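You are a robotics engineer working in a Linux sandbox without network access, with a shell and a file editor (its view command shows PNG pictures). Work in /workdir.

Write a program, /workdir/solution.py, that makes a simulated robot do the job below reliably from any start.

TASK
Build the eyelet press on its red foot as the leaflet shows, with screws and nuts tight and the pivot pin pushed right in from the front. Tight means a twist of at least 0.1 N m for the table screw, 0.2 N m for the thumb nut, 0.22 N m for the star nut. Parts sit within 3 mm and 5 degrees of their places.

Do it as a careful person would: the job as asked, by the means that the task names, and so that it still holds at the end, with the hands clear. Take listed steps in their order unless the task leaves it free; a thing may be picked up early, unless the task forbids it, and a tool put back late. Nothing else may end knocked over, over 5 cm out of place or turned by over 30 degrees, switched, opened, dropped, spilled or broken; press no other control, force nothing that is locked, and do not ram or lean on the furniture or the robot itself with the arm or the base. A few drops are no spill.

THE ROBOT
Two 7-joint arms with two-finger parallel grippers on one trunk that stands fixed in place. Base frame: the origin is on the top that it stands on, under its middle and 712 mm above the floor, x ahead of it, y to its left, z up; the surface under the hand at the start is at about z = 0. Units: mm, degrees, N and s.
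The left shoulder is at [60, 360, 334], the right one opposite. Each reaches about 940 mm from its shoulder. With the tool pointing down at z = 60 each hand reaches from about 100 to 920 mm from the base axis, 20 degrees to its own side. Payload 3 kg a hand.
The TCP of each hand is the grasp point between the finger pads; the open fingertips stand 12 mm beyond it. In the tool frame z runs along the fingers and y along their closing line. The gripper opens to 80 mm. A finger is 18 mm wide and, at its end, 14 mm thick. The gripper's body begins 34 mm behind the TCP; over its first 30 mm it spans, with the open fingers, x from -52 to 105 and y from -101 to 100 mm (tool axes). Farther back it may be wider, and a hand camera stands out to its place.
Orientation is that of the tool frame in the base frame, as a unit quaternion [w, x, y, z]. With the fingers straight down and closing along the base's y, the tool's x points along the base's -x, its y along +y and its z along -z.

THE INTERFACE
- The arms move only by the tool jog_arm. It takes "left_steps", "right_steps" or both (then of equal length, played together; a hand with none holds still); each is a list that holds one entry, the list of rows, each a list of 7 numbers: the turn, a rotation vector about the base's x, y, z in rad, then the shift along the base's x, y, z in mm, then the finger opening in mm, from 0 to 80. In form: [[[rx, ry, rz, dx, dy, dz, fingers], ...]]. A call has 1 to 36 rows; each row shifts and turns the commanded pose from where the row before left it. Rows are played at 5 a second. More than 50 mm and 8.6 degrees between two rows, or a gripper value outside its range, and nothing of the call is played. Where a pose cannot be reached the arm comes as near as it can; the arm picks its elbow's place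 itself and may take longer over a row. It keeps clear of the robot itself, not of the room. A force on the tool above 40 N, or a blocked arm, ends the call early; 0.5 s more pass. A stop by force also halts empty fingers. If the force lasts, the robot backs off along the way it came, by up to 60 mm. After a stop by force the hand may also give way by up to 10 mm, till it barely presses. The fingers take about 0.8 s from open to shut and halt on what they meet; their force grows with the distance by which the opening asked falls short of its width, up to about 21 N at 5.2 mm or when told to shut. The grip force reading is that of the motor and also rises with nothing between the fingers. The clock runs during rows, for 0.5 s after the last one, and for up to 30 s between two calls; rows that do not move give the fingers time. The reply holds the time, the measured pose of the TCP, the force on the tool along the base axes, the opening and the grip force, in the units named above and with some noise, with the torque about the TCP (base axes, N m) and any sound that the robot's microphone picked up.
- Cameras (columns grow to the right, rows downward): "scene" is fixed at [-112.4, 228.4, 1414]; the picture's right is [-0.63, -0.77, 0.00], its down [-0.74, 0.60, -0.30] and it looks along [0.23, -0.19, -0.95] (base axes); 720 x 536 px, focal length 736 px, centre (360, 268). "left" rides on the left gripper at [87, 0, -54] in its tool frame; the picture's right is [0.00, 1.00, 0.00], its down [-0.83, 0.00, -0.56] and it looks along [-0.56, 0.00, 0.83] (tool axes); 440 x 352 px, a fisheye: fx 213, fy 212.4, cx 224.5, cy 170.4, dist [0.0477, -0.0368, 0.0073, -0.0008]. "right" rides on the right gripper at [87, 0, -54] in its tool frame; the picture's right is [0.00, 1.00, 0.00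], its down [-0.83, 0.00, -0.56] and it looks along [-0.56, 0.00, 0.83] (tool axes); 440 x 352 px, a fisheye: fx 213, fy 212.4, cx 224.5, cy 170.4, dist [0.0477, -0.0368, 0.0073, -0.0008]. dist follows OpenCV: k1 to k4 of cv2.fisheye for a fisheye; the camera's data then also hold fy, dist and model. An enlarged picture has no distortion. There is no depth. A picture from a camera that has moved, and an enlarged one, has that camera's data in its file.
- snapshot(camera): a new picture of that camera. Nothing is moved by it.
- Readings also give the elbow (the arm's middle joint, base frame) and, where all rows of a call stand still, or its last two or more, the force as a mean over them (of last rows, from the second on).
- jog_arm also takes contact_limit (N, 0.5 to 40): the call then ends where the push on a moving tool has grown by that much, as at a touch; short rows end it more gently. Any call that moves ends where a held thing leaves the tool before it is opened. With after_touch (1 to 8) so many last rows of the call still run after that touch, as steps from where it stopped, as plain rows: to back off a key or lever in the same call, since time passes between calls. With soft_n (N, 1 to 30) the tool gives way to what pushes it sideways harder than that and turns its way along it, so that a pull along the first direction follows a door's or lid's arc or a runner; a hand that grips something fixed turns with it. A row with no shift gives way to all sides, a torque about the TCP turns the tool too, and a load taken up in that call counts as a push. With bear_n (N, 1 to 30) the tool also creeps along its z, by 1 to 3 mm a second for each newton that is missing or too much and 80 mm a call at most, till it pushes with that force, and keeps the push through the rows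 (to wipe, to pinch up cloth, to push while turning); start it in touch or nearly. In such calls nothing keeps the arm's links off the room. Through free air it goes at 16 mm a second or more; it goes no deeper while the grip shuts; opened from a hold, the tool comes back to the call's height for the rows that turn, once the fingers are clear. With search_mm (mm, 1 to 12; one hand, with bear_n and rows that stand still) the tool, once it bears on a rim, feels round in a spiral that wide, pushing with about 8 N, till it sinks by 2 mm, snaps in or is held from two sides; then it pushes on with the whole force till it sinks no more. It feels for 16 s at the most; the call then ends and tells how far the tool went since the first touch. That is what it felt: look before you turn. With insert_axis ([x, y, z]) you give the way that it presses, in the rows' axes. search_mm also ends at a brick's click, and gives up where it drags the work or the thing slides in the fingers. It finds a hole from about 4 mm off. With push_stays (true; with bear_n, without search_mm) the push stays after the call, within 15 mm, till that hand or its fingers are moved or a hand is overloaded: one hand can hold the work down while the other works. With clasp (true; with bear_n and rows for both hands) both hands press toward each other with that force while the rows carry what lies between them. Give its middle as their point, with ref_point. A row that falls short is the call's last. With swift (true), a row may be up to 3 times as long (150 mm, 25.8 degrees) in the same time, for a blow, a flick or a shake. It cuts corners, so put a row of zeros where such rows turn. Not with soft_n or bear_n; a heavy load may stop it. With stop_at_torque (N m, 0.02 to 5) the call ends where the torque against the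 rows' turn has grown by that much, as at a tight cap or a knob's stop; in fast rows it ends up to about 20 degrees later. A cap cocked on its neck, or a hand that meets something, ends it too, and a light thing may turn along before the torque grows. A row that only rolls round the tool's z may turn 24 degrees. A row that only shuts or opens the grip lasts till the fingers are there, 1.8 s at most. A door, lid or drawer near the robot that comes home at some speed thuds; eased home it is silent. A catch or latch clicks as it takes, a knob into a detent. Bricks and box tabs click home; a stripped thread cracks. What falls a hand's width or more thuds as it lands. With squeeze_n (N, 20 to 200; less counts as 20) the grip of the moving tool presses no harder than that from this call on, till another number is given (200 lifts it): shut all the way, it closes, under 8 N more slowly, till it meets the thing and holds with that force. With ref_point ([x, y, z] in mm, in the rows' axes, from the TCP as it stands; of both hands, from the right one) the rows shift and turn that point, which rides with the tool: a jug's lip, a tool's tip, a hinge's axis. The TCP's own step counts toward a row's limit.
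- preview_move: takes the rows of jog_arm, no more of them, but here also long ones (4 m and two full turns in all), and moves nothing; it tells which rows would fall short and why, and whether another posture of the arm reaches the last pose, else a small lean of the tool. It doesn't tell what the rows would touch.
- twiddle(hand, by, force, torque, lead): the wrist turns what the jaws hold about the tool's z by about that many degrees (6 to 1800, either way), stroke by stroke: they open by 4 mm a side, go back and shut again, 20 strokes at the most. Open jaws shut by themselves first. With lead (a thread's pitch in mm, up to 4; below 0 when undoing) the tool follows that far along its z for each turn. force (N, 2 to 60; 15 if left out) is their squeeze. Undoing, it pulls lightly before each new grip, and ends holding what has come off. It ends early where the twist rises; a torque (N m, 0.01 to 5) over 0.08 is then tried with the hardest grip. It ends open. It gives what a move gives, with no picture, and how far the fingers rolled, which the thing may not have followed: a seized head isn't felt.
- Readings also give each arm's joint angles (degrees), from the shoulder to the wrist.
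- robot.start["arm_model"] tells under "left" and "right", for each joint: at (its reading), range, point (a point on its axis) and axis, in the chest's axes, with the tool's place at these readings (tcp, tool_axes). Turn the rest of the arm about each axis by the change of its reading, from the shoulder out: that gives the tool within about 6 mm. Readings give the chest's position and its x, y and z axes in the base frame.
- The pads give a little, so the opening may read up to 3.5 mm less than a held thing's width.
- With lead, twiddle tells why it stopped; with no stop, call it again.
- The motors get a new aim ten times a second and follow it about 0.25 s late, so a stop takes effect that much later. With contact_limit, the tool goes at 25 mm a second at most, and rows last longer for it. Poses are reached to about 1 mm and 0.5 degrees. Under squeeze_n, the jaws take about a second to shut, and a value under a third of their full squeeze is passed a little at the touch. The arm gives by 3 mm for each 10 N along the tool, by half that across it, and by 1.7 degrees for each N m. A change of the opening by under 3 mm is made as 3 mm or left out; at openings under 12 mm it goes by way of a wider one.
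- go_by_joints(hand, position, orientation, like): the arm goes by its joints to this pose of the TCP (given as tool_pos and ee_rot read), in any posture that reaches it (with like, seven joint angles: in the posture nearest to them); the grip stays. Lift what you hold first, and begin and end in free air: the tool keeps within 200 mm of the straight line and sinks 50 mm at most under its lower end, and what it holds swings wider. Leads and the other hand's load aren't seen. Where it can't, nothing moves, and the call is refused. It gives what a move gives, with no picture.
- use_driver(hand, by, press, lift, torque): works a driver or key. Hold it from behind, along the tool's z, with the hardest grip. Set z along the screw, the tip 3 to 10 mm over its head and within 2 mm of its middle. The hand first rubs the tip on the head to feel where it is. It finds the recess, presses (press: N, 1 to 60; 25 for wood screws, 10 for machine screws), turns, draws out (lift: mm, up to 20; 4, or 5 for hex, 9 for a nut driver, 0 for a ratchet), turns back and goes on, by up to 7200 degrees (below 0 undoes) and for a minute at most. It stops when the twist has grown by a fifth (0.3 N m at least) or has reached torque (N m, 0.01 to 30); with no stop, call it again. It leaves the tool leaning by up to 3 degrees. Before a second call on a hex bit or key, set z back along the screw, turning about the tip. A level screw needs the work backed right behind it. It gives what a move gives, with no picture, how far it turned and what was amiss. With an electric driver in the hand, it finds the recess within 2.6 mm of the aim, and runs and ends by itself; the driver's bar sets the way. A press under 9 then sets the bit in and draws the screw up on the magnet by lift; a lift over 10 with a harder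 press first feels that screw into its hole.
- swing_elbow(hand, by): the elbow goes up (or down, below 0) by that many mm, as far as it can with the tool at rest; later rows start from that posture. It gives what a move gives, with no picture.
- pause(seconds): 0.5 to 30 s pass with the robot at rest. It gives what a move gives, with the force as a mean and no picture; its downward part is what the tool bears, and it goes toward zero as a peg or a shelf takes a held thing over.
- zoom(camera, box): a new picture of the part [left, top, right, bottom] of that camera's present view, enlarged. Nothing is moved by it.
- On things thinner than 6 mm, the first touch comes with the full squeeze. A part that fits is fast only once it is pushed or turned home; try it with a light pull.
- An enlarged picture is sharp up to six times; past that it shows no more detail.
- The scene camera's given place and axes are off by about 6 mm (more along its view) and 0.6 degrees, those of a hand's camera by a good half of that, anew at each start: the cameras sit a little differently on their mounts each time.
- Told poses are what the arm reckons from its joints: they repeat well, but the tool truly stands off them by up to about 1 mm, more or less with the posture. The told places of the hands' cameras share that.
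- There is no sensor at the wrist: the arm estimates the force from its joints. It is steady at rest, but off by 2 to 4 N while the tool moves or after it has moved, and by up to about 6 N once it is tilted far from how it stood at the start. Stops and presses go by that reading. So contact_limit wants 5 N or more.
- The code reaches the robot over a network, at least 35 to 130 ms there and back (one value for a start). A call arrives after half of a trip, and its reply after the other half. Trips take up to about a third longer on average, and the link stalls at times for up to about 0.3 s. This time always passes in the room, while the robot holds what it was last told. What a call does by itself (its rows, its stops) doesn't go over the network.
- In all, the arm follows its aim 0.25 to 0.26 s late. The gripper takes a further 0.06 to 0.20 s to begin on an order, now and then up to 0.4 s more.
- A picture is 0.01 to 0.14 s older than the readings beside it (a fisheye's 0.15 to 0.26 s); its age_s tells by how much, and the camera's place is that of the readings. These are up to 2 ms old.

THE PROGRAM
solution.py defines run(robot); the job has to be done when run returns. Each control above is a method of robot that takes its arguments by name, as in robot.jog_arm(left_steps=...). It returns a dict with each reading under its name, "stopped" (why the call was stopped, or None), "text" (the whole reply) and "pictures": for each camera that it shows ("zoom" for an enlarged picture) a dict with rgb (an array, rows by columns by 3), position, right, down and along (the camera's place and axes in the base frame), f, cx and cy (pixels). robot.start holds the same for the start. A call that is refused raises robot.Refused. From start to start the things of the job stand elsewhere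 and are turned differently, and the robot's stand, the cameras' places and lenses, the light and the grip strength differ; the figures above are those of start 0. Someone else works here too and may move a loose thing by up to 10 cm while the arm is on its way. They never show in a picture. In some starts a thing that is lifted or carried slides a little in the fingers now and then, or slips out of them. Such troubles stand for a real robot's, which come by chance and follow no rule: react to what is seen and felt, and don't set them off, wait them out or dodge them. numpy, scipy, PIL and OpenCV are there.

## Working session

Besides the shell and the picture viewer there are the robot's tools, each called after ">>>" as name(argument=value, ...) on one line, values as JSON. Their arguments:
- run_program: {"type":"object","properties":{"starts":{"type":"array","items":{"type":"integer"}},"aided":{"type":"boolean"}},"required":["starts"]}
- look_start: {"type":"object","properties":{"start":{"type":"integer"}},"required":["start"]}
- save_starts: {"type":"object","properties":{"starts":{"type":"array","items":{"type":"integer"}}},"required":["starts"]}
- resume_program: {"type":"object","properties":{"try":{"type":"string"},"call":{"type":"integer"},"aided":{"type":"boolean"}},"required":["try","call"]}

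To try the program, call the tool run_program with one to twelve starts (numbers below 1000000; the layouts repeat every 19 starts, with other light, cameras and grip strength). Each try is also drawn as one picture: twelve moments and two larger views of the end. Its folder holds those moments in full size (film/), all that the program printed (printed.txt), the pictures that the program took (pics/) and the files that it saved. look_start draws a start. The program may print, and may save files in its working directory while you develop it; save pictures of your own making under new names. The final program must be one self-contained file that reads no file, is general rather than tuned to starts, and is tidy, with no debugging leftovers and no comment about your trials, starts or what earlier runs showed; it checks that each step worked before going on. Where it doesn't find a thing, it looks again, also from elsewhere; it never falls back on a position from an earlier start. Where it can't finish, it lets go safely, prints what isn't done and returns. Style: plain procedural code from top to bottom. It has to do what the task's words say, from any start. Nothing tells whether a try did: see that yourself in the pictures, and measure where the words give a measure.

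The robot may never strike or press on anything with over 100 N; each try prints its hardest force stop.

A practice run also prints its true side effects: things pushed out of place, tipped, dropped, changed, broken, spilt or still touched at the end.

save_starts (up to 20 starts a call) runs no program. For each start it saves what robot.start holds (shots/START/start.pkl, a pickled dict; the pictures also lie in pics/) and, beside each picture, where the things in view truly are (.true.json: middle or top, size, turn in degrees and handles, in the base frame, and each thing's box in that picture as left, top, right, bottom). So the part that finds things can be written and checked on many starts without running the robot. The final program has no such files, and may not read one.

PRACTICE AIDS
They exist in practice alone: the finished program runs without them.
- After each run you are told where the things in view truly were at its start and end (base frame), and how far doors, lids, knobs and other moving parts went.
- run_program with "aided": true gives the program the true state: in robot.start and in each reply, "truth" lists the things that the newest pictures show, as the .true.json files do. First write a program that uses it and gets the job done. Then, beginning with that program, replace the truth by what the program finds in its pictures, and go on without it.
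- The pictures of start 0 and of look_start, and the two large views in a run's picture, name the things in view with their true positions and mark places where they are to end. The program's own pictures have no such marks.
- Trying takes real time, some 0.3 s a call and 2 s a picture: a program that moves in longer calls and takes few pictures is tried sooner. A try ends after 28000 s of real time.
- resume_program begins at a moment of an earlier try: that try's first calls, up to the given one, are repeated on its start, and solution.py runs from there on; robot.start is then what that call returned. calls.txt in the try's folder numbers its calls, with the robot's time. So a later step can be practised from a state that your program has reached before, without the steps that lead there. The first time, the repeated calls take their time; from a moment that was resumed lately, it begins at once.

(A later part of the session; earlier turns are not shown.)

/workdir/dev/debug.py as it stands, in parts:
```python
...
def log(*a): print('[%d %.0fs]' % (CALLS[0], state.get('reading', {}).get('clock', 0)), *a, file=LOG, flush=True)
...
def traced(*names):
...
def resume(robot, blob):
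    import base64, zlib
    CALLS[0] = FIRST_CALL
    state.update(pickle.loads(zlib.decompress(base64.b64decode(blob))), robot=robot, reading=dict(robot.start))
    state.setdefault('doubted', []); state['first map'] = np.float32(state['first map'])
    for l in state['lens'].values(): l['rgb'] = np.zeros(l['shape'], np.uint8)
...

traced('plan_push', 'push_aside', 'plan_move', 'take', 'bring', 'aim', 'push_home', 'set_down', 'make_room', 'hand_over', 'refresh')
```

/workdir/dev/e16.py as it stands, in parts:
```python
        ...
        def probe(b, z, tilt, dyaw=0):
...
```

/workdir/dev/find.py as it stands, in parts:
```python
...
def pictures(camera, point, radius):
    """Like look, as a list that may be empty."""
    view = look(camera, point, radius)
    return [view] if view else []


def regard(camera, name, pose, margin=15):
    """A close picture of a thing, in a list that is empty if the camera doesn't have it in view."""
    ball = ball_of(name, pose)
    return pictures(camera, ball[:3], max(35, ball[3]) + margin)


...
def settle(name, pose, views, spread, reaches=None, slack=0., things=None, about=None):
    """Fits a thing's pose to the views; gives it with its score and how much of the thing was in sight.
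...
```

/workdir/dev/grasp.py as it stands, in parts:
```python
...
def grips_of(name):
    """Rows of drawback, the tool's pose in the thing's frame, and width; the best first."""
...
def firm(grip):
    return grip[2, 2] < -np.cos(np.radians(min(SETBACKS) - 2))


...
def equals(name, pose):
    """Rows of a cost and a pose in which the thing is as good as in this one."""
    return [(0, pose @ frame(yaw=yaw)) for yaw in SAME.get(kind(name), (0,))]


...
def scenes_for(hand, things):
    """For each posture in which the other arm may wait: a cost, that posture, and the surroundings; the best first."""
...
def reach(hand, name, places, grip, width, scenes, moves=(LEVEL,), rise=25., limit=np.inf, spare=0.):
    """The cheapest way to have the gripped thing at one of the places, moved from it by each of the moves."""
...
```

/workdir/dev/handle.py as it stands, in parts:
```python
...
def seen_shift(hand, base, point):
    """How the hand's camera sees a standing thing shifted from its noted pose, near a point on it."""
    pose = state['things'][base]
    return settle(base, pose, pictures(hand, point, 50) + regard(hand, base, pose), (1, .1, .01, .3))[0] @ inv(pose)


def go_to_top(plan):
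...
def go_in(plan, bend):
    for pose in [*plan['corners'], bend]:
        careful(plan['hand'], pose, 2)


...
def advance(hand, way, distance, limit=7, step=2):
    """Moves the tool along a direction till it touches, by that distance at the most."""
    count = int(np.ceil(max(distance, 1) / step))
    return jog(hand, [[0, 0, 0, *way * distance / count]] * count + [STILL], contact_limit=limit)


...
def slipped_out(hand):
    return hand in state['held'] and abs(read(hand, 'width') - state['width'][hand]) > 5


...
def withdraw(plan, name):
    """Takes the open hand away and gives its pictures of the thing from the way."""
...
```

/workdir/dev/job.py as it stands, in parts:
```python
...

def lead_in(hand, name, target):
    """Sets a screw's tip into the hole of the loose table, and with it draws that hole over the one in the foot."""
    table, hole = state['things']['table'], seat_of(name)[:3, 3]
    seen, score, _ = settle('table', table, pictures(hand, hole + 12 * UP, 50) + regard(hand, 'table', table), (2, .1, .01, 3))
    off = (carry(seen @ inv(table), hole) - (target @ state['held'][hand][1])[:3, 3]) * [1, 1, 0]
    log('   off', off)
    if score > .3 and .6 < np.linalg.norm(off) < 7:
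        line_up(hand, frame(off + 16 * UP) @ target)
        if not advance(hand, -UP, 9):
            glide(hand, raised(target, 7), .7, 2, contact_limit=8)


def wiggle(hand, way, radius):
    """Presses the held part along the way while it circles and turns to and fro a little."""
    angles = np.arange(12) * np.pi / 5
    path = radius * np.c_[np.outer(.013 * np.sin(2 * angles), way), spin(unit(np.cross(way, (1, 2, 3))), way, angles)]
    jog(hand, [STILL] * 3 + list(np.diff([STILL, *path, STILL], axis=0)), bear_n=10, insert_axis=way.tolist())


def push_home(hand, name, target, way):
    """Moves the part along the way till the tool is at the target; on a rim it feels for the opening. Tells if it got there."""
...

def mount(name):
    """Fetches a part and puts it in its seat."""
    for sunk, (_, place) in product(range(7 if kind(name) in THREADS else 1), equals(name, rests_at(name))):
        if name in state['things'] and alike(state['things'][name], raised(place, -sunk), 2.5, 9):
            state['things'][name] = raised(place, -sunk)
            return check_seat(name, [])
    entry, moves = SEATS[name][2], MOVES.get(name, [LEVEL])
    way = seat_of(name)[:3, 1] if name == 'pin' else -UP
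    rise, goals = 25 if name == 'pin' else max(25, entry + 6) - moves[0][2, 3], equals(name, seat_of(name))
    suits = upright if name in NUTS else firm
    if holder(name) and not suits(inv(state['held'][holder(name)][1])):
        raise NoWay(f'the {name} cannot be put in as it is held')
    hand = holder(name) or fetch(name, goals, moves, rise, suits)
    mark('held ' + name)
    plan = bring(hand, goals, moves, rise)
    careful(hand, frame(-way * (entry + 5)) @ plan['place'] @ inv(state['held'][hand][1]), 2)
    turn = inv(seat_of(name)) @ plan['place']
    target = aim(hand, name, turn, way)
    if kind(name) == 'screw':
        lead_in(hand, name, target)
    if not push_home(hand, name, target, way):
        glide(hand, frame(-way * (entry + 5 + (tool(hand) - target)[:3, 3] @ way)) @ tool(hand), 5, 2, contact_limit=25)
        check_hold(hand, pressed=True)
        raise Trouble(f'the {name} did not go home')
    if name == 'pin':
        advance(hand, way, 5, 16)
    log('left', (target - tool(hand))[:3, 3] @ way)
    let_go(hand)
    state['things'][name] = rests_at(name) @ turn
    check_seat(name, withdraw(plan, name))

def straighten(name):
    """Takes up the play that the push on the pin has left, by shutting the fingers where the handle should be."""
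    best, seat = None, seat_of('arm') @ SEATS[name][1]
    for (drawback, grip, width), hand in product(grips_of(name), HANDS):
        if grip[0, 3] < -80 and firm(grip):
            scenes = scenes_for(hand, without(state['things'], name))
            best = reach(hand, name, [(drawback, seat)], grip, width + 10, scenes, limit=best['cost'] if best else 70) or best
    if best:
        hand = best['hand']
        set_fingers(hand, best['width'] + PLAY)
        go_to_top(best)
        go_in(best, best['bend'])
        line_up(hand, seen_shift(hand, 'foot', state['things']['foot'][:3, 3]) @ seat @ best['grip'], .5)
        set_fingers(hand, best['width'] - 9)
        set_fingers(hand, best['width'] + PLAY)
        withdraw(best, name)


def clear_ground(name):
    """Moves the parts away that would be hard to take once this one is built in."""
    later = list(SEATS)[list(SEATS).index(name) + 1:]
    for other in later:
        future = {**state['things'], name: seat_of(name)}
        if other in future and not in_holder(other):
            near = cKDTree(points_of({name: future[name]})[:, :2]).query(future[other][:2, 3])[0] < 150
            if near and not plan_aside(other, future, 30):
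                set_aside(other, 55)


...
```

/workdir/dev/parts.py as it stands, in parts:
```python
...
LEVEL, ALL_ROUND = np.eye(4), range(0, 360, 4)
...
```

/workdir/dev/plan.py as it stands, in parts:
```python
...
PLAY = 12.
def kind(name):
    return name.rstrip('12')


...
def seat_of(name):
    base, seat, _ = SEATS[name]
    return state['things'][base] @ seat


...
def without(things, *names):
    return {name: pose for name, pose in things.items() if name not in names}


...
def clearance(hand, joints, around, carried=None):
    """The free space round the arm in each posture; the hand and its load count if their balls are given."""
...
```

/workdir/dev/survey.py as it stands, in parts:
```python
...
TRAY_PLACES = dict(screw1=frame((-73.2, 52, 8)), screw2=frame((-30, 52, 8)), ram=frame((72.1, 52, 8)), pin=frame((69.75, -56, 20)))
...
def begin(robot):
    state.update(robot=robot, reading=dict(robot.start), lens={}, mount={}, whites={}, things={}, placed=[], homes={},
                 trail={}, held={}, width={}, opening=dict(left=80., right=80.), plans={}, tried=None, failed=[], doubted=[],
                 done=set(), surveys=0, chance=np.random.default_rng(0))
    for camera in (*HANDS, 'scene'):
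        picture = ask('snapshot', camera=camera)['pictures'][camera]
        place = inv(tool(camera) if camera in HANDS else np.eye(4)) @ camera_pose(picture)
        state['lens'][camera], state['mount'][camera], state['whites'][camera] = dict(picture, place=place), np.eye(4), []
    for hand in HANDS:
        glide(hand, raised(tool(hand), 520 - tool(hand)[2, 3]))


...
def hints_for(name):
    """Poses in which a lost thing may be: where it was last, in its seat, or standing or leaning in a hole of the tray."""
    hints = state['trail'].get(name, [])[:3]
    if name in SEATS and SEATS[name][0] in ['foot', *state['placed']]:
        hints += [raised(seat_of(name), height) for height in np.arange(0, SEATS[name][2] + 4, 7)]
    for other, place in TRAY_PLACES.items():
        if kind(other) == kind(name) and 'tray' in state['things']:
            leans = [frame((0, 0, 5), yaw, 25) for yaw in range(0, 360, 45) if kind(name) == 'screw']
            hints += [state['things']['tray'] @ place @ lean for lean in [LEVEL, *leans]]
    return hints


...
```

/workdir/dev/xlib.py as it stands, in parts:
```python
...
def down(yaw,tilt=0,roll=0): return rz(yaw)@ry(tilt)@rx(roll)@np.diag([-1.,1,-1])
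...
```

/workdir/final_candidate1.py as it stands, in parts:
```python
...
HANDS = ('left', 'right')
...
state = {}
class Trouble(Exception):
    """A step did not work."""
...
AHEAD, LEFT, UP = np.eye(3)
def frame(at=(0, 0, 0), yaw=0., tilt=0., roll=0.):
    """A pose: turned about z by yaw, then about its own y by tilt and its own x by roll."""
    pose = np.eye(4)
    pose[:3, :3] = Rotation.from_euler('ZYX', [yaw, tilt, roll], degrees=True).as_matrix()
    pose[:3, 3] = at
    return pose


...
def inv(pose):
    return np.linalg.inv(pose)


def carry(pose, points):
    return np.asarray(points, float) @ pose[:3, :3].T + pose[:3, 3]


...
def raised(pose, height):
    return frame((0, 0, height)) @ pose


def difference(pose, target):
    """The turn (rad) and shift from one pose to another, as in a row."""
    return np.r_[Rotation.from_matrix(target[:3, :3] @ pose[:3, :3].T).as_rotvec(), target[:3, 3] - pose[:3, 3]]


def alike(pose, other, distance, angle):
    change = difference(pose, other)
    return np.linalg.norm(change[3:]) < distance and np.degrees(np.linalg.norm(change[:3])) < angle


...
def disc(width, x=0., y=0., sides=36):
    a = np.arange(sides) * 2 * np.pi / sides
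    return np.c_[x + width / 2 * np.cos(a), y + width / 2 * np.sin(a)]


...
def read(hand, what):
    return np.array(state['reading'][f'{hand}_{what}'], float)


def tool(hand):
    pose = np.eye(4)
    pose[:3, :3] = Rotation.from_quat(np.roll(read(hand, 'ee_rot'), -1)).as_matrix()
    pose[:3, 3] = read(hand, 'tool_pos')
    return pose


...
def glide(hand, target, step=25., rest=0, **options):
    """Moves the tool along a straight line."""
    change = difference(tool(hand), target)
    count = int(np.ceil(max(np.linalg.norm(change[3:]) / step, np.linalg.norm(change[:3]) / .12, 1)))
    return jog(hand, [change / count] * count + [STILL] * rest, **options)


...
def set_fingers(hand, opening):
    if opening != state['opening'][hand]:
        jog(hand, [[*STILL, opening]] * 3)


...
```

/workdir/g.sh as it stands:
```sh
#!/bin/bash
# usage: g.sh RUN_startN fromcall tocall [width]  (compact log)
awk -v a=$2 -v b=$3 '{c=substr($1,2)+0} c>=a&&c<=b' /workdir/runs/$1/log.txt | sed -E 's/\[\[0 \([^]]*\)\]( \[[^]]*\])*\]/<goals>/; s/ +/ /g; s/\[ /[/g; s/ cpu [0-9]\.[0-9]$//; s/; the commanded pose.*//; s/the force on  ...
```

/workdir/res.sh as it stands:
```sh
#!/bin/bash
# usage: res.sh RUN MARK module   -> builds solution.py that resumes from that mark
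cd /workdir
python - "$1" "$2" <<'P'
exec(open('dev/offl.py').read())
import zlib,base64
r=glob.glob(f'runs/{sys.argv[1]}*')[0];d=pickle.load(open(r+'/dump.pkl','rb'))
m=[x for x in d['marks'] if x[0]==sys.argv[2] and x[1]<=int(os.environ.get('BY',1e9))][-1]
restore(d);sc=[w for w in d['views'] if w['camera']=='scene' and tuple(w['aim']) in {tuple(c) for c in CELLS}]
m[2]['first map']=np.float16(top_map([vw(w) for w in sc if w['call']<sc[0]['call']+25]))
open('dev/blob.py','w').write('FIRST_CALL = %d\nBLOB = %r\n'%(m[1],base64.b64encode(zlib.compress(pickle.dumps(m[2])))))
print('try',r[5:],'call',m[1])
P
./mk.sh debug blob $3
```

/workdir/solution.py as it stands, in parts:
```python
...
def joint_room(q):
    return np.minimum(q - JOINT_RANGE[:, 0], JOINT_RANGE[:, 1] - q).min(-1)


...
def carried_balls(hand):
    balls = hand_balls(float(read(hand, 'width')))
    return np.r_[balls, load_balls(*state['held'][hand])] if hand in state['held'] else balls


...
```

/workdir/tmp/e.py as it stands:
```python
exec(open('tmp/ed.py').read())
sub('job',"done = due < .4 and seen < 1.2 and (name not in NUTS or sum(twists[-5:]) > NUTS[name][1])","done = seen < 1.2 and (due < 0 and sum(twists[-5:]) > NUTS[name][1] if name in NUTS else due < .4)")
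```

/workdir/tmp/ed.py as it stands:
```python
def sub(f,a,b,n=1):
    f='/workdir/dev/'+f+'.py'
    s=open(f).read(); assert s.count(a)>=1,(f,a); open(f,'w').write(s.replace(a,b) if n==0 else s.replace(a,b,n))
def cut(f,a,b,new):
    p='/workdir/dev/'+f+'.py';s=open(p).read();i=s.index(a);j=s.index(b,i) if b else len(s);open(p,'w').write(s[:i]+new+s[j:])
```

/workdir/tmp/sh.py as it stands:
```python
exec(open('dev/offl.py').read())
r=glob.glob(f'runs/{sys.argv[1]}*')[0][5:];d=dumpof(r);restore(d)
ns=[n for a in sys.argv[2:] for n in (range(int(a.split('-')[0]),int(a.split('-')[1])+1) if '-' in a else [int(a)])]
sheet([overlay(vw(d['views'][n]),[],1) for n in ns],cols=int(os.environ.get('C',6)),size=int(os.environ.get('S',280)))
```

View /workdir/runs/068_start140/film.png

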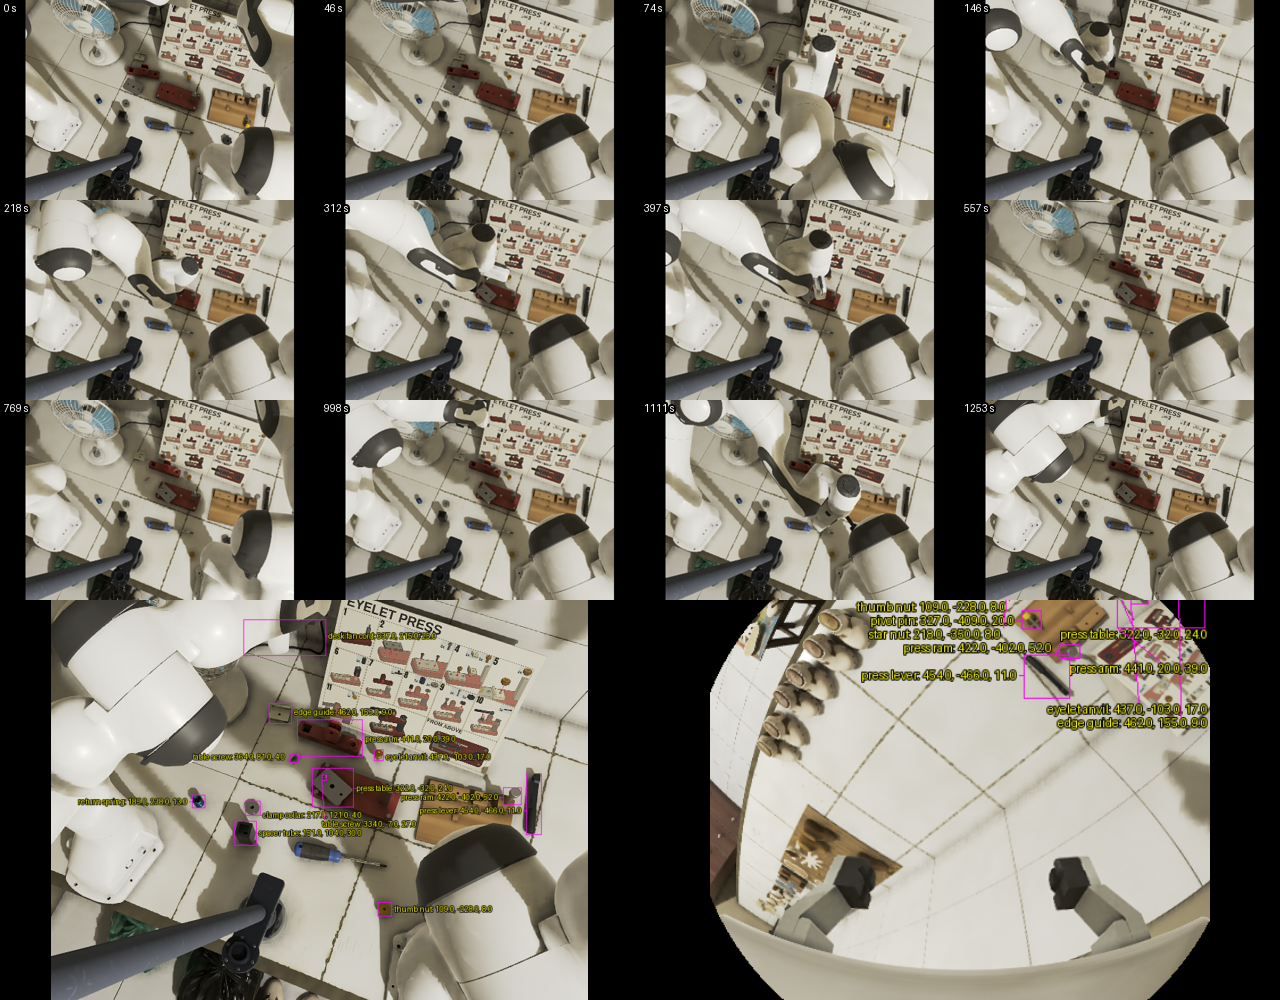

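```bash
cd /workdir && ./g.sh 068_start140 888 1200 230 | grep -v "found" | head -30; sed -n '/^def travel/,/^def [a-z_]*(/p;/^def route/,/^def travel/p' dev/plan.py; python tmp/sh.py 068_start140 1-7 12-16
```

```text
[888 1112s] EXAMINE table [230.54 -183.17 2.08] views 295 297 0.10 (229.2 -181.0 0 | -0.2 0 0) 0.09 (229.8 -183.9 0 | -1.2 0 0)
[902 1138s] EXAMINE table [231.55 536. 3.7 ] views 298 300 0.14 (233.0 536.8 0 | -0.3 0 0) 0.14 (233.1 538.4 0 | -0.3 0 0.0)
[902 1138s] RESULT table False
[987 1173s] MARK search table
[994 1192s] TROUBLE mount table no free way for the left arm
[994 1192s] TROUBLE mount table no free way for the left arm
[994 1192s] TROUBLE mount table no free way for the left arm
[1082 1232s] MARK search table
[1089 1253s] TROUBLE mount table no free way for the left arm
[1089 1253s] MARK end
[1089 1253s] real 1190 cpu 119
def route(hand, goal, around, detour):
    """Postures from the present one to the goal with free straight ways between them."""
    start, carried, chance = read(hand, 'joint angles'), carried_balls(hand), state['chance']
    ends = clearance(hand, np.array([start, goal]), around, carried)
    nodes = np.array([start, goal])
    for spread in (0, 10, 20, 35, 50)[2 * detour:]:
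        extra = start + chance.uniform(-.1, 1.1, (8 * spread, 1)).clip(0, 1) * (goal - start)
        extra = extra + spread * (chance.normal(size=extra.shape) * [1, .6, .6, .8, .6, .8, 1] - [0, .5, 0, .3, 0, 0, 0])
        extra = extra[joint_room(extra) > 6]
        if len(extra):
            nodes = np.r_[nodes[:2], extra[clearance(hand, extra, around, carried) > 32]]
        lengths = np.linalg.norm((nodes[:, None] - nodes) * [1, 1, 1, 1, .5, .5, .3], axis=2) + 15
        lengths[:2, :2] *= not detour
        free = set()
        for _ in range(120):
            before = dijkstra(lengths, indices=1, return_predecessors=True)[1]
            if before[0] < 0:
                break
            order = [0]
            while order[-1] != 1:
                order.append(before[order[-1]])
            for a, b in zip(order, order[1:]):
                if (a, b) not in free:
                    way = between(nodes[a], nodes[b], 4)
                    need = np.min([np.full(len(way), 22), *[gap - 3 + .3 * np.linalg.norm(way - end, axis=1)
                                                           for gap, end in zip(ends, (start, goal))]], axis=0)
                    if (clearance(hand, way, around, carried) < need).any():
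                        lengths[a, b] = lengths[b, a] = 0
                        break
                    free.add((a, b))
            else:
                return nodes[order[1:]]
    raise Blocked(f'no free way for the {hand} arm')


def go_by_joints(hand, posture):
    pose = forward(hand, posture)[0][0]
    stopped = ask('go_by_joints', hand=hand, position=pose[:3, 3].tolist(), like=posture.tolist(),
                  orientation=np.roll(Rotation.from_matrix(pose[:3, :3]).as_quat(), 1).tolist())['stopped']
    if stopped or not alike(tool(hand), pose, 15, 6):
        raise Blocked(f'the {hand} arm was stopped on its way')


def travel(hand, goal, floor=100.):
def travel(hand, goal, floor=100.):
    """Takes the arm through free air to a posture. Where the robot refuses a stretch, it tries other ways, and then rows."""
    state['plans'].pop(hand, None)
    floor = min(floor, (carry_balls(tool(hand)[None], carried_balls(hand))[0] @ [0, 0, 1, -1]).min() - 12)
    around = surroundings(state['things'], other_arm(hand), floor)
    for refusals in range(10):
        try:
            for stop in route(hand, goal, around, refusals > 0):
                start = read(hand, 'joint angles')
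                count = int(np.ceil(((np.abs(stop - start) - 1) / [45, 45, 50, 50, 70, 70, 150]).max()))
                for posture in np.linspace(start, stop, count + 1)[1:]:
                    go_by_joints(hand, posture)
            return
        except state['robot'].Refused:
            if refusals == 2:
                careful(hand, raised(tool(hand), 30), 2)
            for pose in forward(hand, between(read(hand, 'joint angles'), posture, 25)[1:])[0] if refusals > 3 else ():
                careful(hand, pose, 2)
    raise Blocked(f'the robot finds no way for the {hand} arm')


def rests(hand):
```

```bash
cd /workdir && cat dev/plan.py
```

```text
BACK_WALL, SIDE_WALL_FROM_FAN, LEAST_SIDE_ROOM = 695., 440., 590.
ARM_MARGIN = 25.
# How much wider than a thing the fingers open.
PLAY = 12.


def kind(name):
    return name.rstrip('12')


def model_of(name):
    return MODELS[kind(name)]


def seat_of(name):
    base, seat, _ = SEATS[name]
    return state['things'][base] @ seat


def ball_of(name, pose):
    return ball_round(carry(pose, model_of(name)['skin']))


def without(things, *names):
    return {name: pose for name, pose in things.items() if name not in names}


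def points_of(things):
    return np.concatenate([np.zeros((0, 3))] + [carry(pose, model_of(name)['skin']) for name, pose in things.items()])


def lowest(name, pose):
    return points_of({name: pose})[:, 2].min()


def grounded(name, pose):
    """The pose, shifted so that the thing rests on the top with its middle over the origin."""
    return frame(-np.r_[ball_of(name, pose)[:2], lowest(name, pose)]) @ pose


def level_at(point, things):
    """The height of the top at this place, or of the plate that lies there."""
    points = points_of({name: things[name] for name in ('tray', 'foot', 'table', 'arm') if name in things})
    return points[(np.linalg.norm((points - point)[:, :2], axis=1) < 4) & (points[:, 2] < 29), 2].max(initial=0).round(1)


def thinned(points, gap):
    return points[np.unique(np.round(points / gap) @ [1, 1e3, 1e6], return_index=True)[1]]


def surroundings(things, others, floor=0.):
    """What an arm keeps clear of: things, walls, a level below it, the stand and the given balls of the other arm."""
    side = state['things']['fan'][1, 3] + SIDE_WALL_FROM_FAN if 'fan' in state['things'] else LEAST_SIDE_ROOM
    points = points_of(things)
    return dict(points=points, tree=cKDTree(np.r_[thinned(points, 6), [[0, 0, -1e3]]], leafsize=32), side=side,
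                floor=floor, others=np.r_[STAND, BERTHS, others])


def other_arm(hand):
    return robot_balls(OTHER[hand], read(OTHER[hand], 'joint angles'), carried_balls(OTHER[hand]), ARM_MARGIN)


def ball_gaps(these, those):
    """Least gap between each row's balls and the others."""
    squares = (dot(these[..., :3], these[..., :3])[..., None] + dot(those[..., :3], those[..., :3])[..., None, :]
               - 2 * these[..., :3] @ np.swapaxes(those[..., :3], -1, -2))
    return (np.sqrt(np.maximum(squares, 0)) - these[..., 3:] - those[..., None, :, 3]).min((-1, -2))


def room_gaps(balls, around):
    x, y, z, radius = np.moveaxis(balls, -1, 0)
    nearest = around['tree'].query(balls[..., :3], distance_upper_bound=105)[0]
    return (np.min([nearest, BACK_WALL - x, around['side'] - y, z - around['floor']], axis=0) - radius).min(-1)


def clearance(hand, joints, around, carried=None):
    """The free space round the arm in each posture; the hand and its load count if their balls are given."""
    poses, links = arm_balls(hand, joints)
    grip = carry_balls(poses, hand_balls(60) if carried is None else carried)
    outer = np.concatenate([links[:, 7:], grip], 1)
    counted = links[:, 7:] if carried is None else outer
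    return np.min([room_gaps(counted, around), ball_gaps(counted, around['others']),
                   ball_gaps(outer[:, 9:], links[:, :6]), np.full(len(poses), 40)], axis=0)


def load_balls(name, hold):
    points = thinned(carry(hold, model_of(name)['skin']), 12)
    return np.c_[points, np.full(len(points), 8)]


def carried_balls(hand):
    balls = hand_balls(float(read(hand, 'width')))
    return np.r_[balls, load_balls(*state['held'][hand])] if hand in state['held'] else balls


def box_gap(pose, opening, points, radii=0.):
    """The free space between the hand and points or balls, up to 15."""
    local, radii, gap = (points - pose[:3, 3]) @ pose[:3, :3], radii + np.zeros(len(points)), 15.
    near = (np.abs(local - [25, 0, -70]) - radii[:, None] < [100, 120, 105]).all(1)
    local, radii = local[near], radii[near]
    local[:, 1] = np.abs(local[:, 1])
    for low, high in hand_boxes(opening) if len(local) else ():
        outside = np.maximum(np.maximum(low - local, local - high), 0)
        gap = min(gap, (np.sqrt(dot(outside, outside)) - radii).min())
    return gap


def hand_heights(pose, opening):
    """The height of each of the hand's boxes over the top."""
    return pose[2, 3] + (hand_boxes(opening) * [pose[2, 0], -abs(pose[2, 1]), pose[2, 2]]).min(1).sum(1)


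def hand_gap(pose, opening, balls):
    """The free space between the hand and the balls or the top; what lies under the fingertips doesn't count."""
    heights = hand_heights(pose, opening)
    if heights.min() < .5:
        return 0.
    balls = balls[balls[:, 2] + balls[:, 3] > min(heights[0] - .5, heights[1:].min() - 6)]
    return min(heights[3:].min(), box_gap(pose, opening, balls[:, :3], balls[:, 3]))


def hands_gap(*grips):
    """The free space between two hands, each given by its pose and its width, while either comes or goes open."""
    gap = 15.
    for ((pose, width), (other, wide)), back in product((grips, grips[::-1]), (0, 20, 50)):
        gap = gap and min(gap, box_gap(pose @ frame((0, 0, -back)), width + PLAY, carry(other, hand_points(wide))))
    return gap


def awkwardness(hand, joints):
    level = np.abs(forward(hand, joints)[1]['axis4'][:, 2])
    cramped, bent_back = np.maximum(0, [22 - joint_room(joints), 15 - joints[:, 5]])
    return 12 * level ** 2 + (joints[:, 2] / 60) ** 2 + (cramped / 6) ** 2 + (bent_back / 7) ** 2


def posture_for(hand, poses, around, carried=None, near=None):
    """The cost and the joint angles (at the first pose) of the best posture that follows the poses freely."""
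    chain = inverse(hand, poses[0])
    if not len(chain):
        return np.inf, None
    cost = awkwardness(hand, chain) + (0 if near is None else np.abs(chain - near).max(1) / 60)
    keep = np.argsort(cost)[:24:2]
    starts = chain = chain[keep]
    cost, gap = cost[keep], clearance(hand, starts, around, carried)
    worst = np.zeros(len(starts))
    for pose in poses[1:]:
        options = inverse(hand, pose)
        if not len(options):
            return np.inf, None
        jumps = np.linalg.norm(chain[:, None] - options, axis=2)
        chain = options[jumps.argmin(1)]
        worst = np.maximum(worst, awkwardness(hand, chain) + np.maximum(0, jumps.min(1) - 50) / 5)
        gap = np.minimum(gap, clearance(hand, chain, around))
    cost = np.where(gap > 2, cost + worst + ((40 - gap) / 12) ** 2 + 4 * np.maximum(0, 12 - gap), np.inf)
    return cost.min(), starts[cost.argmin()]


def route(hand, goal, around, detour):
    """Postures from the present one to the goal with free straight ways between them."""
    start, carried, chance = read(hand, 'joint angles'), carried_balls(hand), state['chance']
    ends = clearance(hand, np.array([start, goal]), around, carried)
    nodes = np.array([start, goal])
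    for spread in (0, 10, 20, 35, 50)[2 * detour:]:
        extra = start + chance.uniform(-.1, 1.1, (8 * spread, 1)).clip(0, 1) * (goal - start)
        extra = extra + spread * (chance.normal(size=extra.shape) * [1, .6, .6, .8, .6, .8, 1] - [0, .5, 0, .3, 0, 0, 0])
        extra = extra[joint_room(extra) > 6]
        if len(extra):
            nodes = np.r_[nodes[:2], extra[clearance(hand, extra, around, carried) > 32]]
        lengths = np.linalg.norm((nodes[:, None] - nodes) * [1, 1, 1, 1, .5, .5, .3], axis=2) + 15
        lengths[:2, :2] *= not detour
        free = set()
        for _ in range(120):
            before = dijkstra(lengths, indices=1, return_predecessors=True)[1]
            if before[0] < 0:
                break
            order = [0]
            while order[-1] != 1:
                order.append(before[order[-1]])
            for a, b in zip(order, order[1:]):
                if (a, b) not in free:
                    way = between(nodes[a], nodes[b], 4)
                    need = np.min([np.full(len(way), 22), *[gap - 3 + .3 * np.linalg.norm(way - end, axis=1)
                                                           for gap, end in zip(ends, (start, goal))]], axis=0)
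                    if (clearance(hand, way, around, carried) < need).any():
                        lengths[a, b] = lengths[b, a] = 0
                        break
                    free.add((a, b))
            else:
                return nodes[order[1:]]
    raise Blocked(f'no free way for the {hand} arm')


def go_by_joints(hand, posture):
    pose = forward(hand, posture)[0][0]
    stopped = ask('go_by_joints', hand=hand, position=pose[:3, 3].tolist(), like=posture.tolist(),
                  orientation=np.roll(Rotation.from_matrix(pose[:3, :3]).as_quat(), 1).tolist())['stopped']
    if stopped or not alike(tool(hand), pose, 15, 6):
        raise Blocked(f'the {hand} arm was stopped on its way')


def travel(hand, goal, floor=100.):
    """Takes the arm through free air to a posture. Where the robot refuses a stretch, it tries other ways, and then rows."""
    state['plans'].pop(hand, None)
    floor = min(floor, (carry_balls(tool(hand)[None], carried_balls(hand))[0] @ [0, 0, 1, -1]).min() - 12)
    around = surroundings(state['things'], other_arm(hand), floor)
    for refusals in range(10):
        try:
            for stop in route(hand, goal, around, refusals > 0):
                start = read(hand, 'joint angles')
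                count = int(np.ceil(((np.abs(stop - start) - 1) / [45, 45, 50, 50, 70, 70, 150]).max()))
                for posture in np.linspace(start, stop, count + 1)[1:]:
                    go_by_joints(hand, posture)
            return
        except state['robot'].Refused:
            if refusals == 2:
                careful(hand, raised(tool(hand), 30), 2)
            for pose in forward(hand, between(read(hand, 'joint angles'), posture, 25)[1:])[0] if refusals > 3 else ():
                careful(hand, pose, 2)
    raise Blocked(f'the robot finds no way for the {hand} arm')


def rests(hand):
    """Postures in which an arm waits, high and folded."""
    around = surroundings(state['things'], np.zeros((0, 4)))
    options = np.array([[-turn, -30, 0, 115, 0, 95, 0] for turn in (45, 80, 0, -30)], float)
    return options[clearance(hand, options, around, hand_balls(80)) > 30]
```

View /workdir/tmp/a.png

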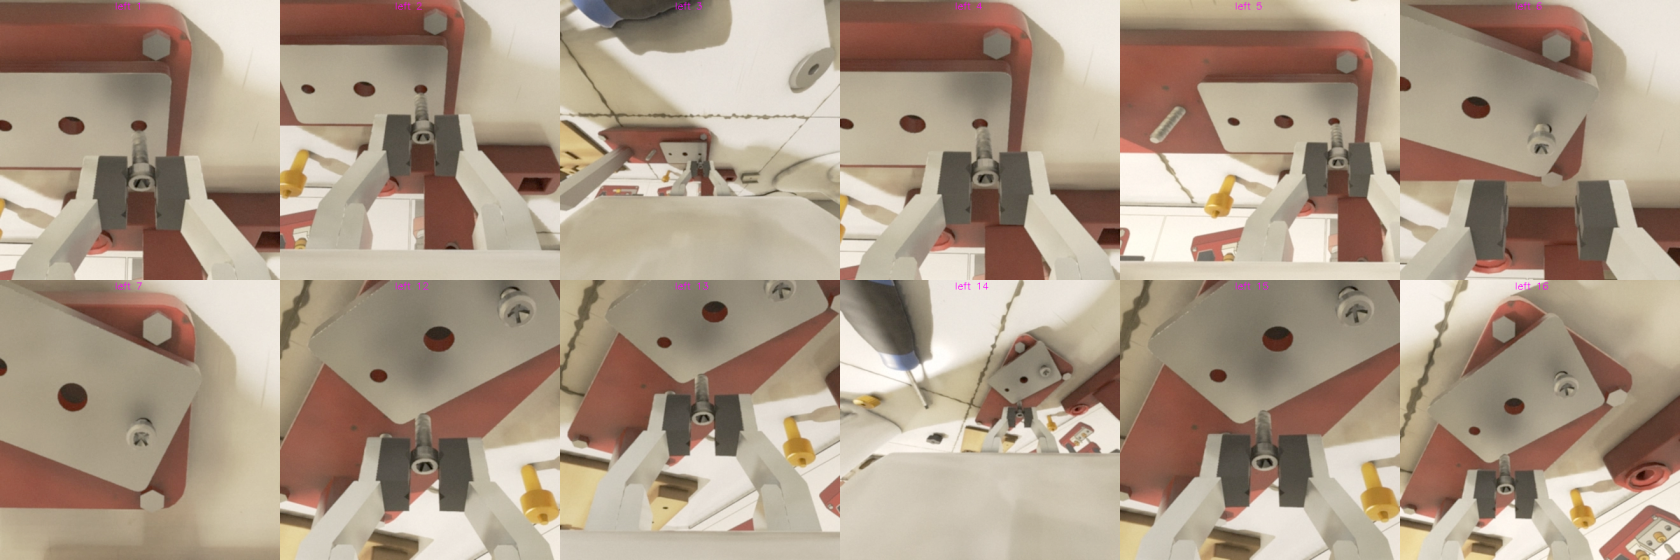

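```bash
cd /workdir && grep -n "GRIPS" -A14 dev/grasp.py | sed -n 1,75p; sed -n '/^def reach/,/^def plan_move/p' dev/grasp.py
```

```text
6:GRIPS = dict(table=[(0, 1.5, (0,), 54, 0), (18, 1.5, TWO_WAYS, 54, 9)], screw=[(0, 15, (0,), 11, 0), (0, 17, (0,), 11, 6)],
7-             anvil=[(0, 21.5, (0,), 20, 0)], thumb=[(0, 6.5, (0,), 25.8, 0)], tube=[(0, 46, (0,), 32, 0)],
8-             guide=[(0, 1.5, TWO_WAYS, 48, 0), (-8, 1.5, TWO_WAYS, 48, 1), (0, 1.5, CROSSWAYS, 36, 2), (8, 1.5, TWO_WAYS, 48, 4)],
9-             arm=[(50, 58, (180,), 25.4, 0), (50, 58, (0,), 25.4, 3), (100, 6, TWO_WAYS, 34, 14), (10, 6, TWO_WAYS, 34, 16)],
10-             spring=[(0, 10, (0,), 22.6, 0), (0, 15, (0,), 22.6, 3)], collar=[(0, 1.2, (0,), 32, 0)], ram=[(0, 80, (0,), 22, 0)],
11-             star=[(0, 6, (0,), 36, 0), (0, 6, (30,), 38, 3)], pin=[(-13, -10, (0,), 19, 0), (-13, -7.5, (0,), 19, 2)],
12-             lever=[(-60, -6, (0,), 11.8, 2), (-60, -6, (180,), 11.8, 0), (-36, -6, TWO_WAYS, 11.8, 4),
13-                    (-100, -6, TWO_WAYS, 17.6, 12), (-2, 1, TWO_WAYS, 11.8, 12)],
14-             driver=[(-42, -11, TWO_WAYS, 33, 0), (-17, -11, TWO_WAYS, 27, 3), (-65, -11, TWO_WAYS, 34, 6)])
15-# Where a thing that has fallen over is pinched: point, closing direction, width.
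16-PINCHES = dict(screw=[((0, 0, 2), LEFT, 5.9)], anvil=[((0, 0, 7), LEFT, 9.8)], spring=[((0, 0, 1), LEFT, 22.6)],
17-               tube=[((0, 0, 15), LEFT, 32)], ram=[((0, 0, 45), LEFT, 11.8), ((0, 0, 10), LEFT, 11.8)],
18-               thumb=[((0, 0, 4), LEFT, 25.8)], star=[((0, 0, 4), LEFT, 36), ((0, 0, 4), AHEAD, 38)],
19-               guide=[*[(point, LEFT, 48) for point in ((0, 0, 3), (16, 0, 4), (-16, 0, 4))],
20-                      *[((0, y, 4), AHEAD, 36) for y in (21, -21)]],
--
38:    for x, tips, yaws, width, drawback in GRIPS[kind(name)]:
39-        for tilt, cost in TILTS.items():
40-            height = tips + 12 * np.cos(np.radians(tilt)) + 10 * abs(np.sin(np.radians(tilt)))
41-            poses = [frame((x, 0, height), yaw) @ frame((SETBACKS.get(tilt, 0), 0, 0), 0, tilt) @ FLIP
42-                     for yaw in (TWO_WAYS if name == 'pin' else yaws)]
43-            rows += [(drawback + cost, frame(yaw=90 * (name == 'pin')) @ pose, width) for pose in poses]
44-    return usable(name, rows)
45-
46-
47-def upright(grip):
48-    return grip[2, 2] < -.995
49-
50-
51-def firm(grip):
52-    return grip[2, 2] < -np.cos(np.radians(min(SETBACKS) - 2))
def reach(hand, name, places, grip, width, scenes, moves=(LEVEL,), rise=25., limit=np.inf, spare=0.):
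    """The cheapest way to have the gripped thing at one of the places, moved from it by each of the moves."""
    around, best, options, opening = scenes[0][2], dict(cost=limit), [], width + PLAY
    solids = np.r_[np.c_[around['points'], np.zeros(len(around['points']))], STAND]
    solids = solids[np.linalg.norm((solids[:, :3] - places[0][1][:3, 3])[:, :2], axis=1) < 420]
    load = load_balls(name, inv(grip))
    for cost, place in places:
        poses = [place @ move @ grip for move in moves]
        if poses[0][2, 2] < -.55 and abs(poses[0][2, 1]) < .42 and len(inverse(hand, poses[0])):
            blind = np.linalg.norm(solids[:, :3] - carry(poses[0], BEFORE_CAMERA), axis=1).min(initial=99) < 18
            cost += 57 * abs(poses[0][2, 1]) + 3 * blind
            way = [*poses, *[raised(poses[0], height) for height in np.arange(rise, 5, -15)]]
            cost += tightness([raised(pose, spare / 2) for pose in way], opening, solids, spare)
            cost += 10 * sum(alike(poses[0], pose, 15, angle) for side, pose in state['failed'] if side == hand for angle in (25, 181))
            options.append((cost, place, poses))
    for cost, place, poses in sorted(options, key=first):
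        for more, wait, around in scenes:
            if cost + more + .5 > best['cost']:
                break
            least, bend = posture_for(hand, poses, around)[0], raised(poses[0], rise)
            for detour, sidestep, direction in ways_out(bend):
                if cost + more + least + detour > best['cost']:
                    break
                squeeze, top = way_out(bend, sidestep, direction, opening, load, solids, around)
                total, corner = cost + more + detour + squeeze, sidestep @ bend
                if total + least < best['cost']:
                    effort, joints = posture_for(hand, [*np.linspace(top, corner, 3), *poses], around)
                    if total + effort < best['cost']:
                        best = dict(cost=total + effort, hand=hand, place=place, grip=grip, width=width, bend=bend, top=top,
                                    corners=[] if sidestep is LEVEL else [corner], joints=joints, wait=wait)
    return best if 'hand' in best else None


def lift_for(name, things):
    """How far a thing has to go straight up before it is free of what it stands in."""
    if name in SEATS and SEATS[name][0] in state['placed'] + ['foot']:
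        offset = (things[name] - seat_of(name))[:3, 3]
        if np.linalg.norm(offset[:2]) < 10:
            return max(25, SEATS[name][2] + 6 - offset[2])
    return dict(ram=40, tube=18).get(name, 25)


def second_grip(name, own, grips, setting):
    """The plan for the first of the grips that has a setting and that the other hand can take while this one holds on."""
    for drawback, grip, width in grips:
        options = [spin @ grip for _, spin in equals(name, LEVEL)]
        gaps = [(hands_gap(own, (option, width)), option) for option in options if option[:3, 2] @ own[0][:3, 2] < .55]
        gaps = [(min(gap, 6) + 2 * option[:3, 0] @ own[0][:3, 2], option) for gap, option in gaps if gap > 2.5]
        plan = gaps and setting(grip, width, drawback + 8)
        if plan:
            return dict(plan, then=(max(gaps, key=first)[1], width))
    return None


def plan_move(name, things, goals, moves=(LEVEL,), rise=25., suits=None, limit=90., anyhow=False):
```

```bash
cd /workdir && python - <<'E'
exec(open('tmp/ed.py').read())
cut('job',"def lead_in(","def wiggle(",'''def probe(hand, target):
    """Lowers the tool to the target or, lifting it between the tries, to a spot close by. Tells if it got down."""
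    for spot in [(0, 0), *disc(2.6, sides=6)[[0, 2, 4, 1, 3, 5]], *disc(4.8, sides=9)]:
        glide(hand, raised(tool(hand), max(0, 6 - (tool(hand) - target)[2, 3])), 3)
        line_up(hand, frame((*spot, 6)) @ target, .4, .01)
        advance(hand, -UP, 8.5, 6, 1)
        log('   probe', spot, (tool(hand) - target)[:3, 3])
        if (tool(hand) - target)[2, 3] < 2:
            return not slipped_out(hand)
    return False


def set_screw_in(hand, name, target):
    """Sets a screw into the hole of the loose table, and with that hole into the one in the foot. Tells if it got there."""
    table, hole = state['things']['table'], seat_of(name)[:3, 3]
    seen, score, sight = settle('table', table, pictures(hand, hole + 12 * UP, 50) + regard(hand, 'table', table), (2, .1, .01, 3))
    off = (carry(seen @ inv(table), hole) - (target @ state['held'][hand][1])[:3, 3]) * [1, 1, 0]
    log('   off', off)
    if score < .2 and sight > .5:
        raise Trouble('the table has shifted')
    upper, lower = (.7, .5) if np.linalg.norm(off) < 2 else (1, 0)
    return probe(hand, frame(upper * off + 8 * UP) @ target) and probe(hand, frame(lower * off) @ target)


''')
sub('job',"""    if kind(name) == 'screw':
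        lead_in(hand, name, target)
    if not push_home(hand, name, target, way):
""","""    if not (set_screw_in(hand, name, target) if kind(name) == 'screw' else push_home(hand, name, target, way)):
""")
cut('job',"def straighten(","def clear_ground(","")
sub('job',"def mount(name):",'''def straighten(name):
    """Brings a part that is pinned at one end into line, with the fingers loosely round it."""
    pose, best = state['things'][name], None
    seat = min((place for _, place in equals(name, seat_of(name))), key=lambda place: np.abs(place - pose)[:3, :3].sum())
    for (drawback, grip, width), hand in product(grips_of(name), HANDS):
        if firm(grip) and (name != 'lever' or grip[0, 3] < -80):
            best = reach(hand, name, [(drawback, pose)], grip, width + 10, scenes_for(hand, without(state['things'], name)),
                         [LEVEL, inv(pose) @ seat], limit=best['cost'] if best else 70) or best
    if best:
        hand = best['hand']
        set_fingers(hand, best['width'] + PLAY)
        go_to_top(best)
        go_in(best, best['bend'])
        shift = seen_shift(hand, 'foot', state['things']['foot'][:3, 3])
        line_up(hand, shift @ pose @ best['grip'], .5)
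        set_fingers(hand, best['width'] - 9)
        glide(hand, shift @ seat @ best['grip'], 2, 2, contact_limit=8)
        set_fingers(hand, best['width'] + PLAY)
        state['things'][name] = seat
        withdraw(best, name)


def mount(name):''')
sub('job',"""    for sunk, (_, place) in""","""    if name == 'table' and 'screw1' in state['placed'] and not alike(state['things'].get(name, seat_of(name)), seat_of(name), 2.5, 181):
        straighten(name)
    for sunk, (_, place) in""")
sub('survey',"""    for other, place in TRAY_PLACES.items():
        if kind(other)""","""    if name == 'table' and 'screw1' in state['placed']:
        hints += [seat_of('screw1') @ frame(yaw=yaw) @ inv(seat_of('screw1')) @ seat_of(name) for yaw in range(-30, 31, 6)]
    for other, place in TRAY_PLACES.items():
        if kind(other)""")
sub('survey',"where it was last, in its seat, or","where it was last, at its seat, or")
sub('survey',"plans={}, tried=None,","plans={}, passed=dict(left=[], right=[]),\n                 tried=None,")
sub('survey',"""failed=[], doubted=[],
                 done=set(),""","failed=[], doubted=[], done=set(),")
sub('plan',"""            nodes = np.r_[nodes[:2], extra[clearance(hand, extra, around, carried) > 32]]
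""","""            passed = state['passed'][hand][-12:] if spread > 20 else []
            nodes = np.array([start, goal, *extra[clearance(hand, extra, around, carried) > 32][:30 if spread == 50 else None], *passed])
""")
sub('plan',"""                start = read(hand, 'joint angles')
                count""","""                start = read(hand, 'joint angles')
                state['passed'][hand].append(start)
                count""")
sub('debug',"state.setdefault('doubted', []);","state.setdefault('doubted', []); state.setdefault('passed', dict(left=[], right=[]));")
sub('debug',"traced('plan_push',","""_line_up = line_up
def line_up(hand, target, *a):
    n = CALLS[0]; _line_up(hand, target, *a)
    if CALLS[0] - n > 5: log('   line_up miss', difference(tool(hand), target) * [57, 57, 57, 1, 1, 1])
traced('set_screw_in', 'straighten', 'plan_push',""")
E
sed -n '/^def route/,/^    raise Blocked/p' dev/plan.py | head -20; sed -n 7,12p dev/survey.py
```

```text
def route(hand, goal, around, detour):
    """Postures from the present one to the goal with free straight ways between them."""
    start, carried, chance = read(hand, 'joint angles'), carried_balls(hand), state['chance']
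    ends = clearance(hand, np.array([start, goal]), around, carried)
    nodes = np.array([start, goal])
    for spread in (0, 10, 20, 35, 50)[2 * detour:]:
        extra = start + chance.uniform(-.1, 1.1, (8 * spread, 1)).clip(0, 1) * (goal - start)
        extra = extra + spread * (chance.normal(size=extra.shape) * [1, .6, .6, .8, .6, .8, 1] - [0, .5, 0, .3, 0, 0, 0])
        extra = extra[joint_room(extra) > 6]
        if len(extra):
            passed = state['passed'][hand][-12:] if spread > 20 else []
            nodes = np.array([start, goal, *extra[clearance(hand, extra, around, carried) > 32][:30 if spread == 50 else None], *passed])
        lengths = np.linalg.norm((nodes[:, None] - nodes) * [1, 1, 1, 1, .5, .5, .3], axis=2) + 15
        lengths[:2, :2] *= not detour
        free = set()
        for _ in range(120):
            before = dijkstra(lengths, indices=1, return_predecessors=True)[1]
            if before[0] < 0:
                break
            order = [0]
def begin(robot):
    state.update(robot=robot, reading=dict(robot.start), lens={}, mount={}, whites={}, things={}, placed=[], homes={},
                 trail={}, held={}, width={}, opening=dict(left=80., right=80.), plans={}, passed=dict(left=[], right=[]),
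                 tried=None, failed=[], doubted=[], done=set(), surveys=0, chance=np.random.default_rng(0))
    for camera in (*HANDS, 'scene'):
        picture = ask('snapshot', camera=camera)['pictures'][camera]
```

```bash
cd /workdir && python - <<'E'
exec(open('tmp/ed.py').read())
cut('plan',"def route(","        lengths = np.linalg.norm(",'''def waypoints(hand, start, goal, around, detour):
    """Sets of postures to go by: none, then ones ever wider round the straight way, and at last those that the arm came by."""
    if not detour:
        yield []
    for spread in (10, 20, 35, 50):
        extra = start + state['chance'].uniform(-.1, 1.1, (8 * spread, 1)).clip(0, 1) * (goal - start)
        extra = extra + spread * (state['chance'].normal(size=extra.shape) * [1, .6, .6, .8, .6, .8, 1] - [0, .5, 0, .3, 0, 0, 0])
        extra = extra[joint_room(extra) > 6]
        if len(extra):
            yield extra[clearance(hand, extra, around, carried_balls(hand)) > 32]
    yield state['passed'][hand][-12:]


def route(hand, goal, around, detour):
    """Postures from the present one to the goal with free straight ways between them."""
    start, carried = read(hand, 'joint angles'), carried_balls(hand)
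    ends = clearance(hand, np.array([start, goal]), around, carried)
    for extra in waypoints(hand, start, goal, around, detour):
        nodes = np.array([start, goal, *extra])
''')
E
BY=210 ./res.sh 067_start140 "held screw1" "step t2" && printf "ONLY = [0,1,2,3]\nCLOCK_CAP = 520\n" >> solution.py
```

```text
try 067_start140 call 208
2601 /workdir/solution.py
```

>>> resume_program(try="067_start140", call=208)

```text
start 140: the program ran to its end; ended at 378 s after 86 calls; force stops 0; side effects: none; picture: runs/069_start140/film.png
truly, at the start (base frame, mm): press table middle [306.0, 123.0, 4.0], turned -97.0 degrees; eyelet anvil middle [437.0, -103.0, 17.0], turned 62.0 degrees; edge guide middle [462.0, 155.0, 9.0], turned -172.0 degrees; spacer tube middle [151.0, 104.0, 30.0], turned 9.0 degrees; press arm middle [385.0, 107.0, 39.0], turned 101.0 degrees; clamp collar middle [217.0, 121.0, 4.0], turned -144.0 degrees; return spring middle [185.0, 238.0, 13.0], turned 52.0 degrees; press ram middle [422.0, -403.0, 52.0], turned -85.0 degrees; press lever middle [454.0, -466.0, 11.0], turned 8.0 degrees; pivot pin middle [326.0, -409.0, 20.0], turned -85.0 degrees; table screw middle [409.0, -259.0, 19.0], turned -85.0 degrees; table screw middle [413.0, -301.0, 19.0], turned -85.0 degrees; thumb nut middle [109.0, -228.0, 8.0], turned -93.0 degrees; star nut middle [218.0, -350.0, 8.0], turned -94.0 degrees; desk fan plug middle [685.0, 130.0, 160.0], turned -90.0 degrees; desk fan vanes middle [414.0, 344.0, 265.0], turned to 0.0 degrees (shut 0.0, open 180.0)
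truly, at the end (base frame, mm): press table middle [334.0, -35.0, 24.0], turned -89.0 degrees; eyelet anvil middle [437.0, -103.0, 17.0], turned 62.0 degrees; edge guide middle [462.0, 155.0, 9.0], turned -172.0 degrees; spacer tube middle [151.0, 104.0, 30.0], turned 9.0 degrees; press arm middle [441.0, 20.0, 39.0], turned 90.0 degrees; clamp collar middle [217.0, 121.0, 4.0], turned -144.0 degrees; return spring middle [185.0, 238.0, 13.0], turned 52.0 degrees; press ram middle [422.0, -402.0, 52.0], turned -85.0 degrees; press lever middle [454.0, -466.0, 11.0], turned 8.0 degrees; pivot pin middle [327.0, -409.0, 20.0], turned -85.0 degrees; table screw middle [334.0, -7.0, 27.0], turned -47.0 degrees; table screw middle [334.0, -63.0, 27.0], turned -177.0 degrees; thumb nut middle [109.0, -228.0, 8.0], turned -93.0 degrees; star nut middle [218.0, -350.0, 8.0], turned -94.0 degrees; desk fan vanes middle [414.0, 344.0, 265.0], turned to 0.0 degrees (shut 0.0, open 180.0)
truly, parts that move: desk fan vanes turns from 0 (shut) to 180 (open) degrees: 0 at the start, 0 to 0 on the way, 0 at the end
END []
```

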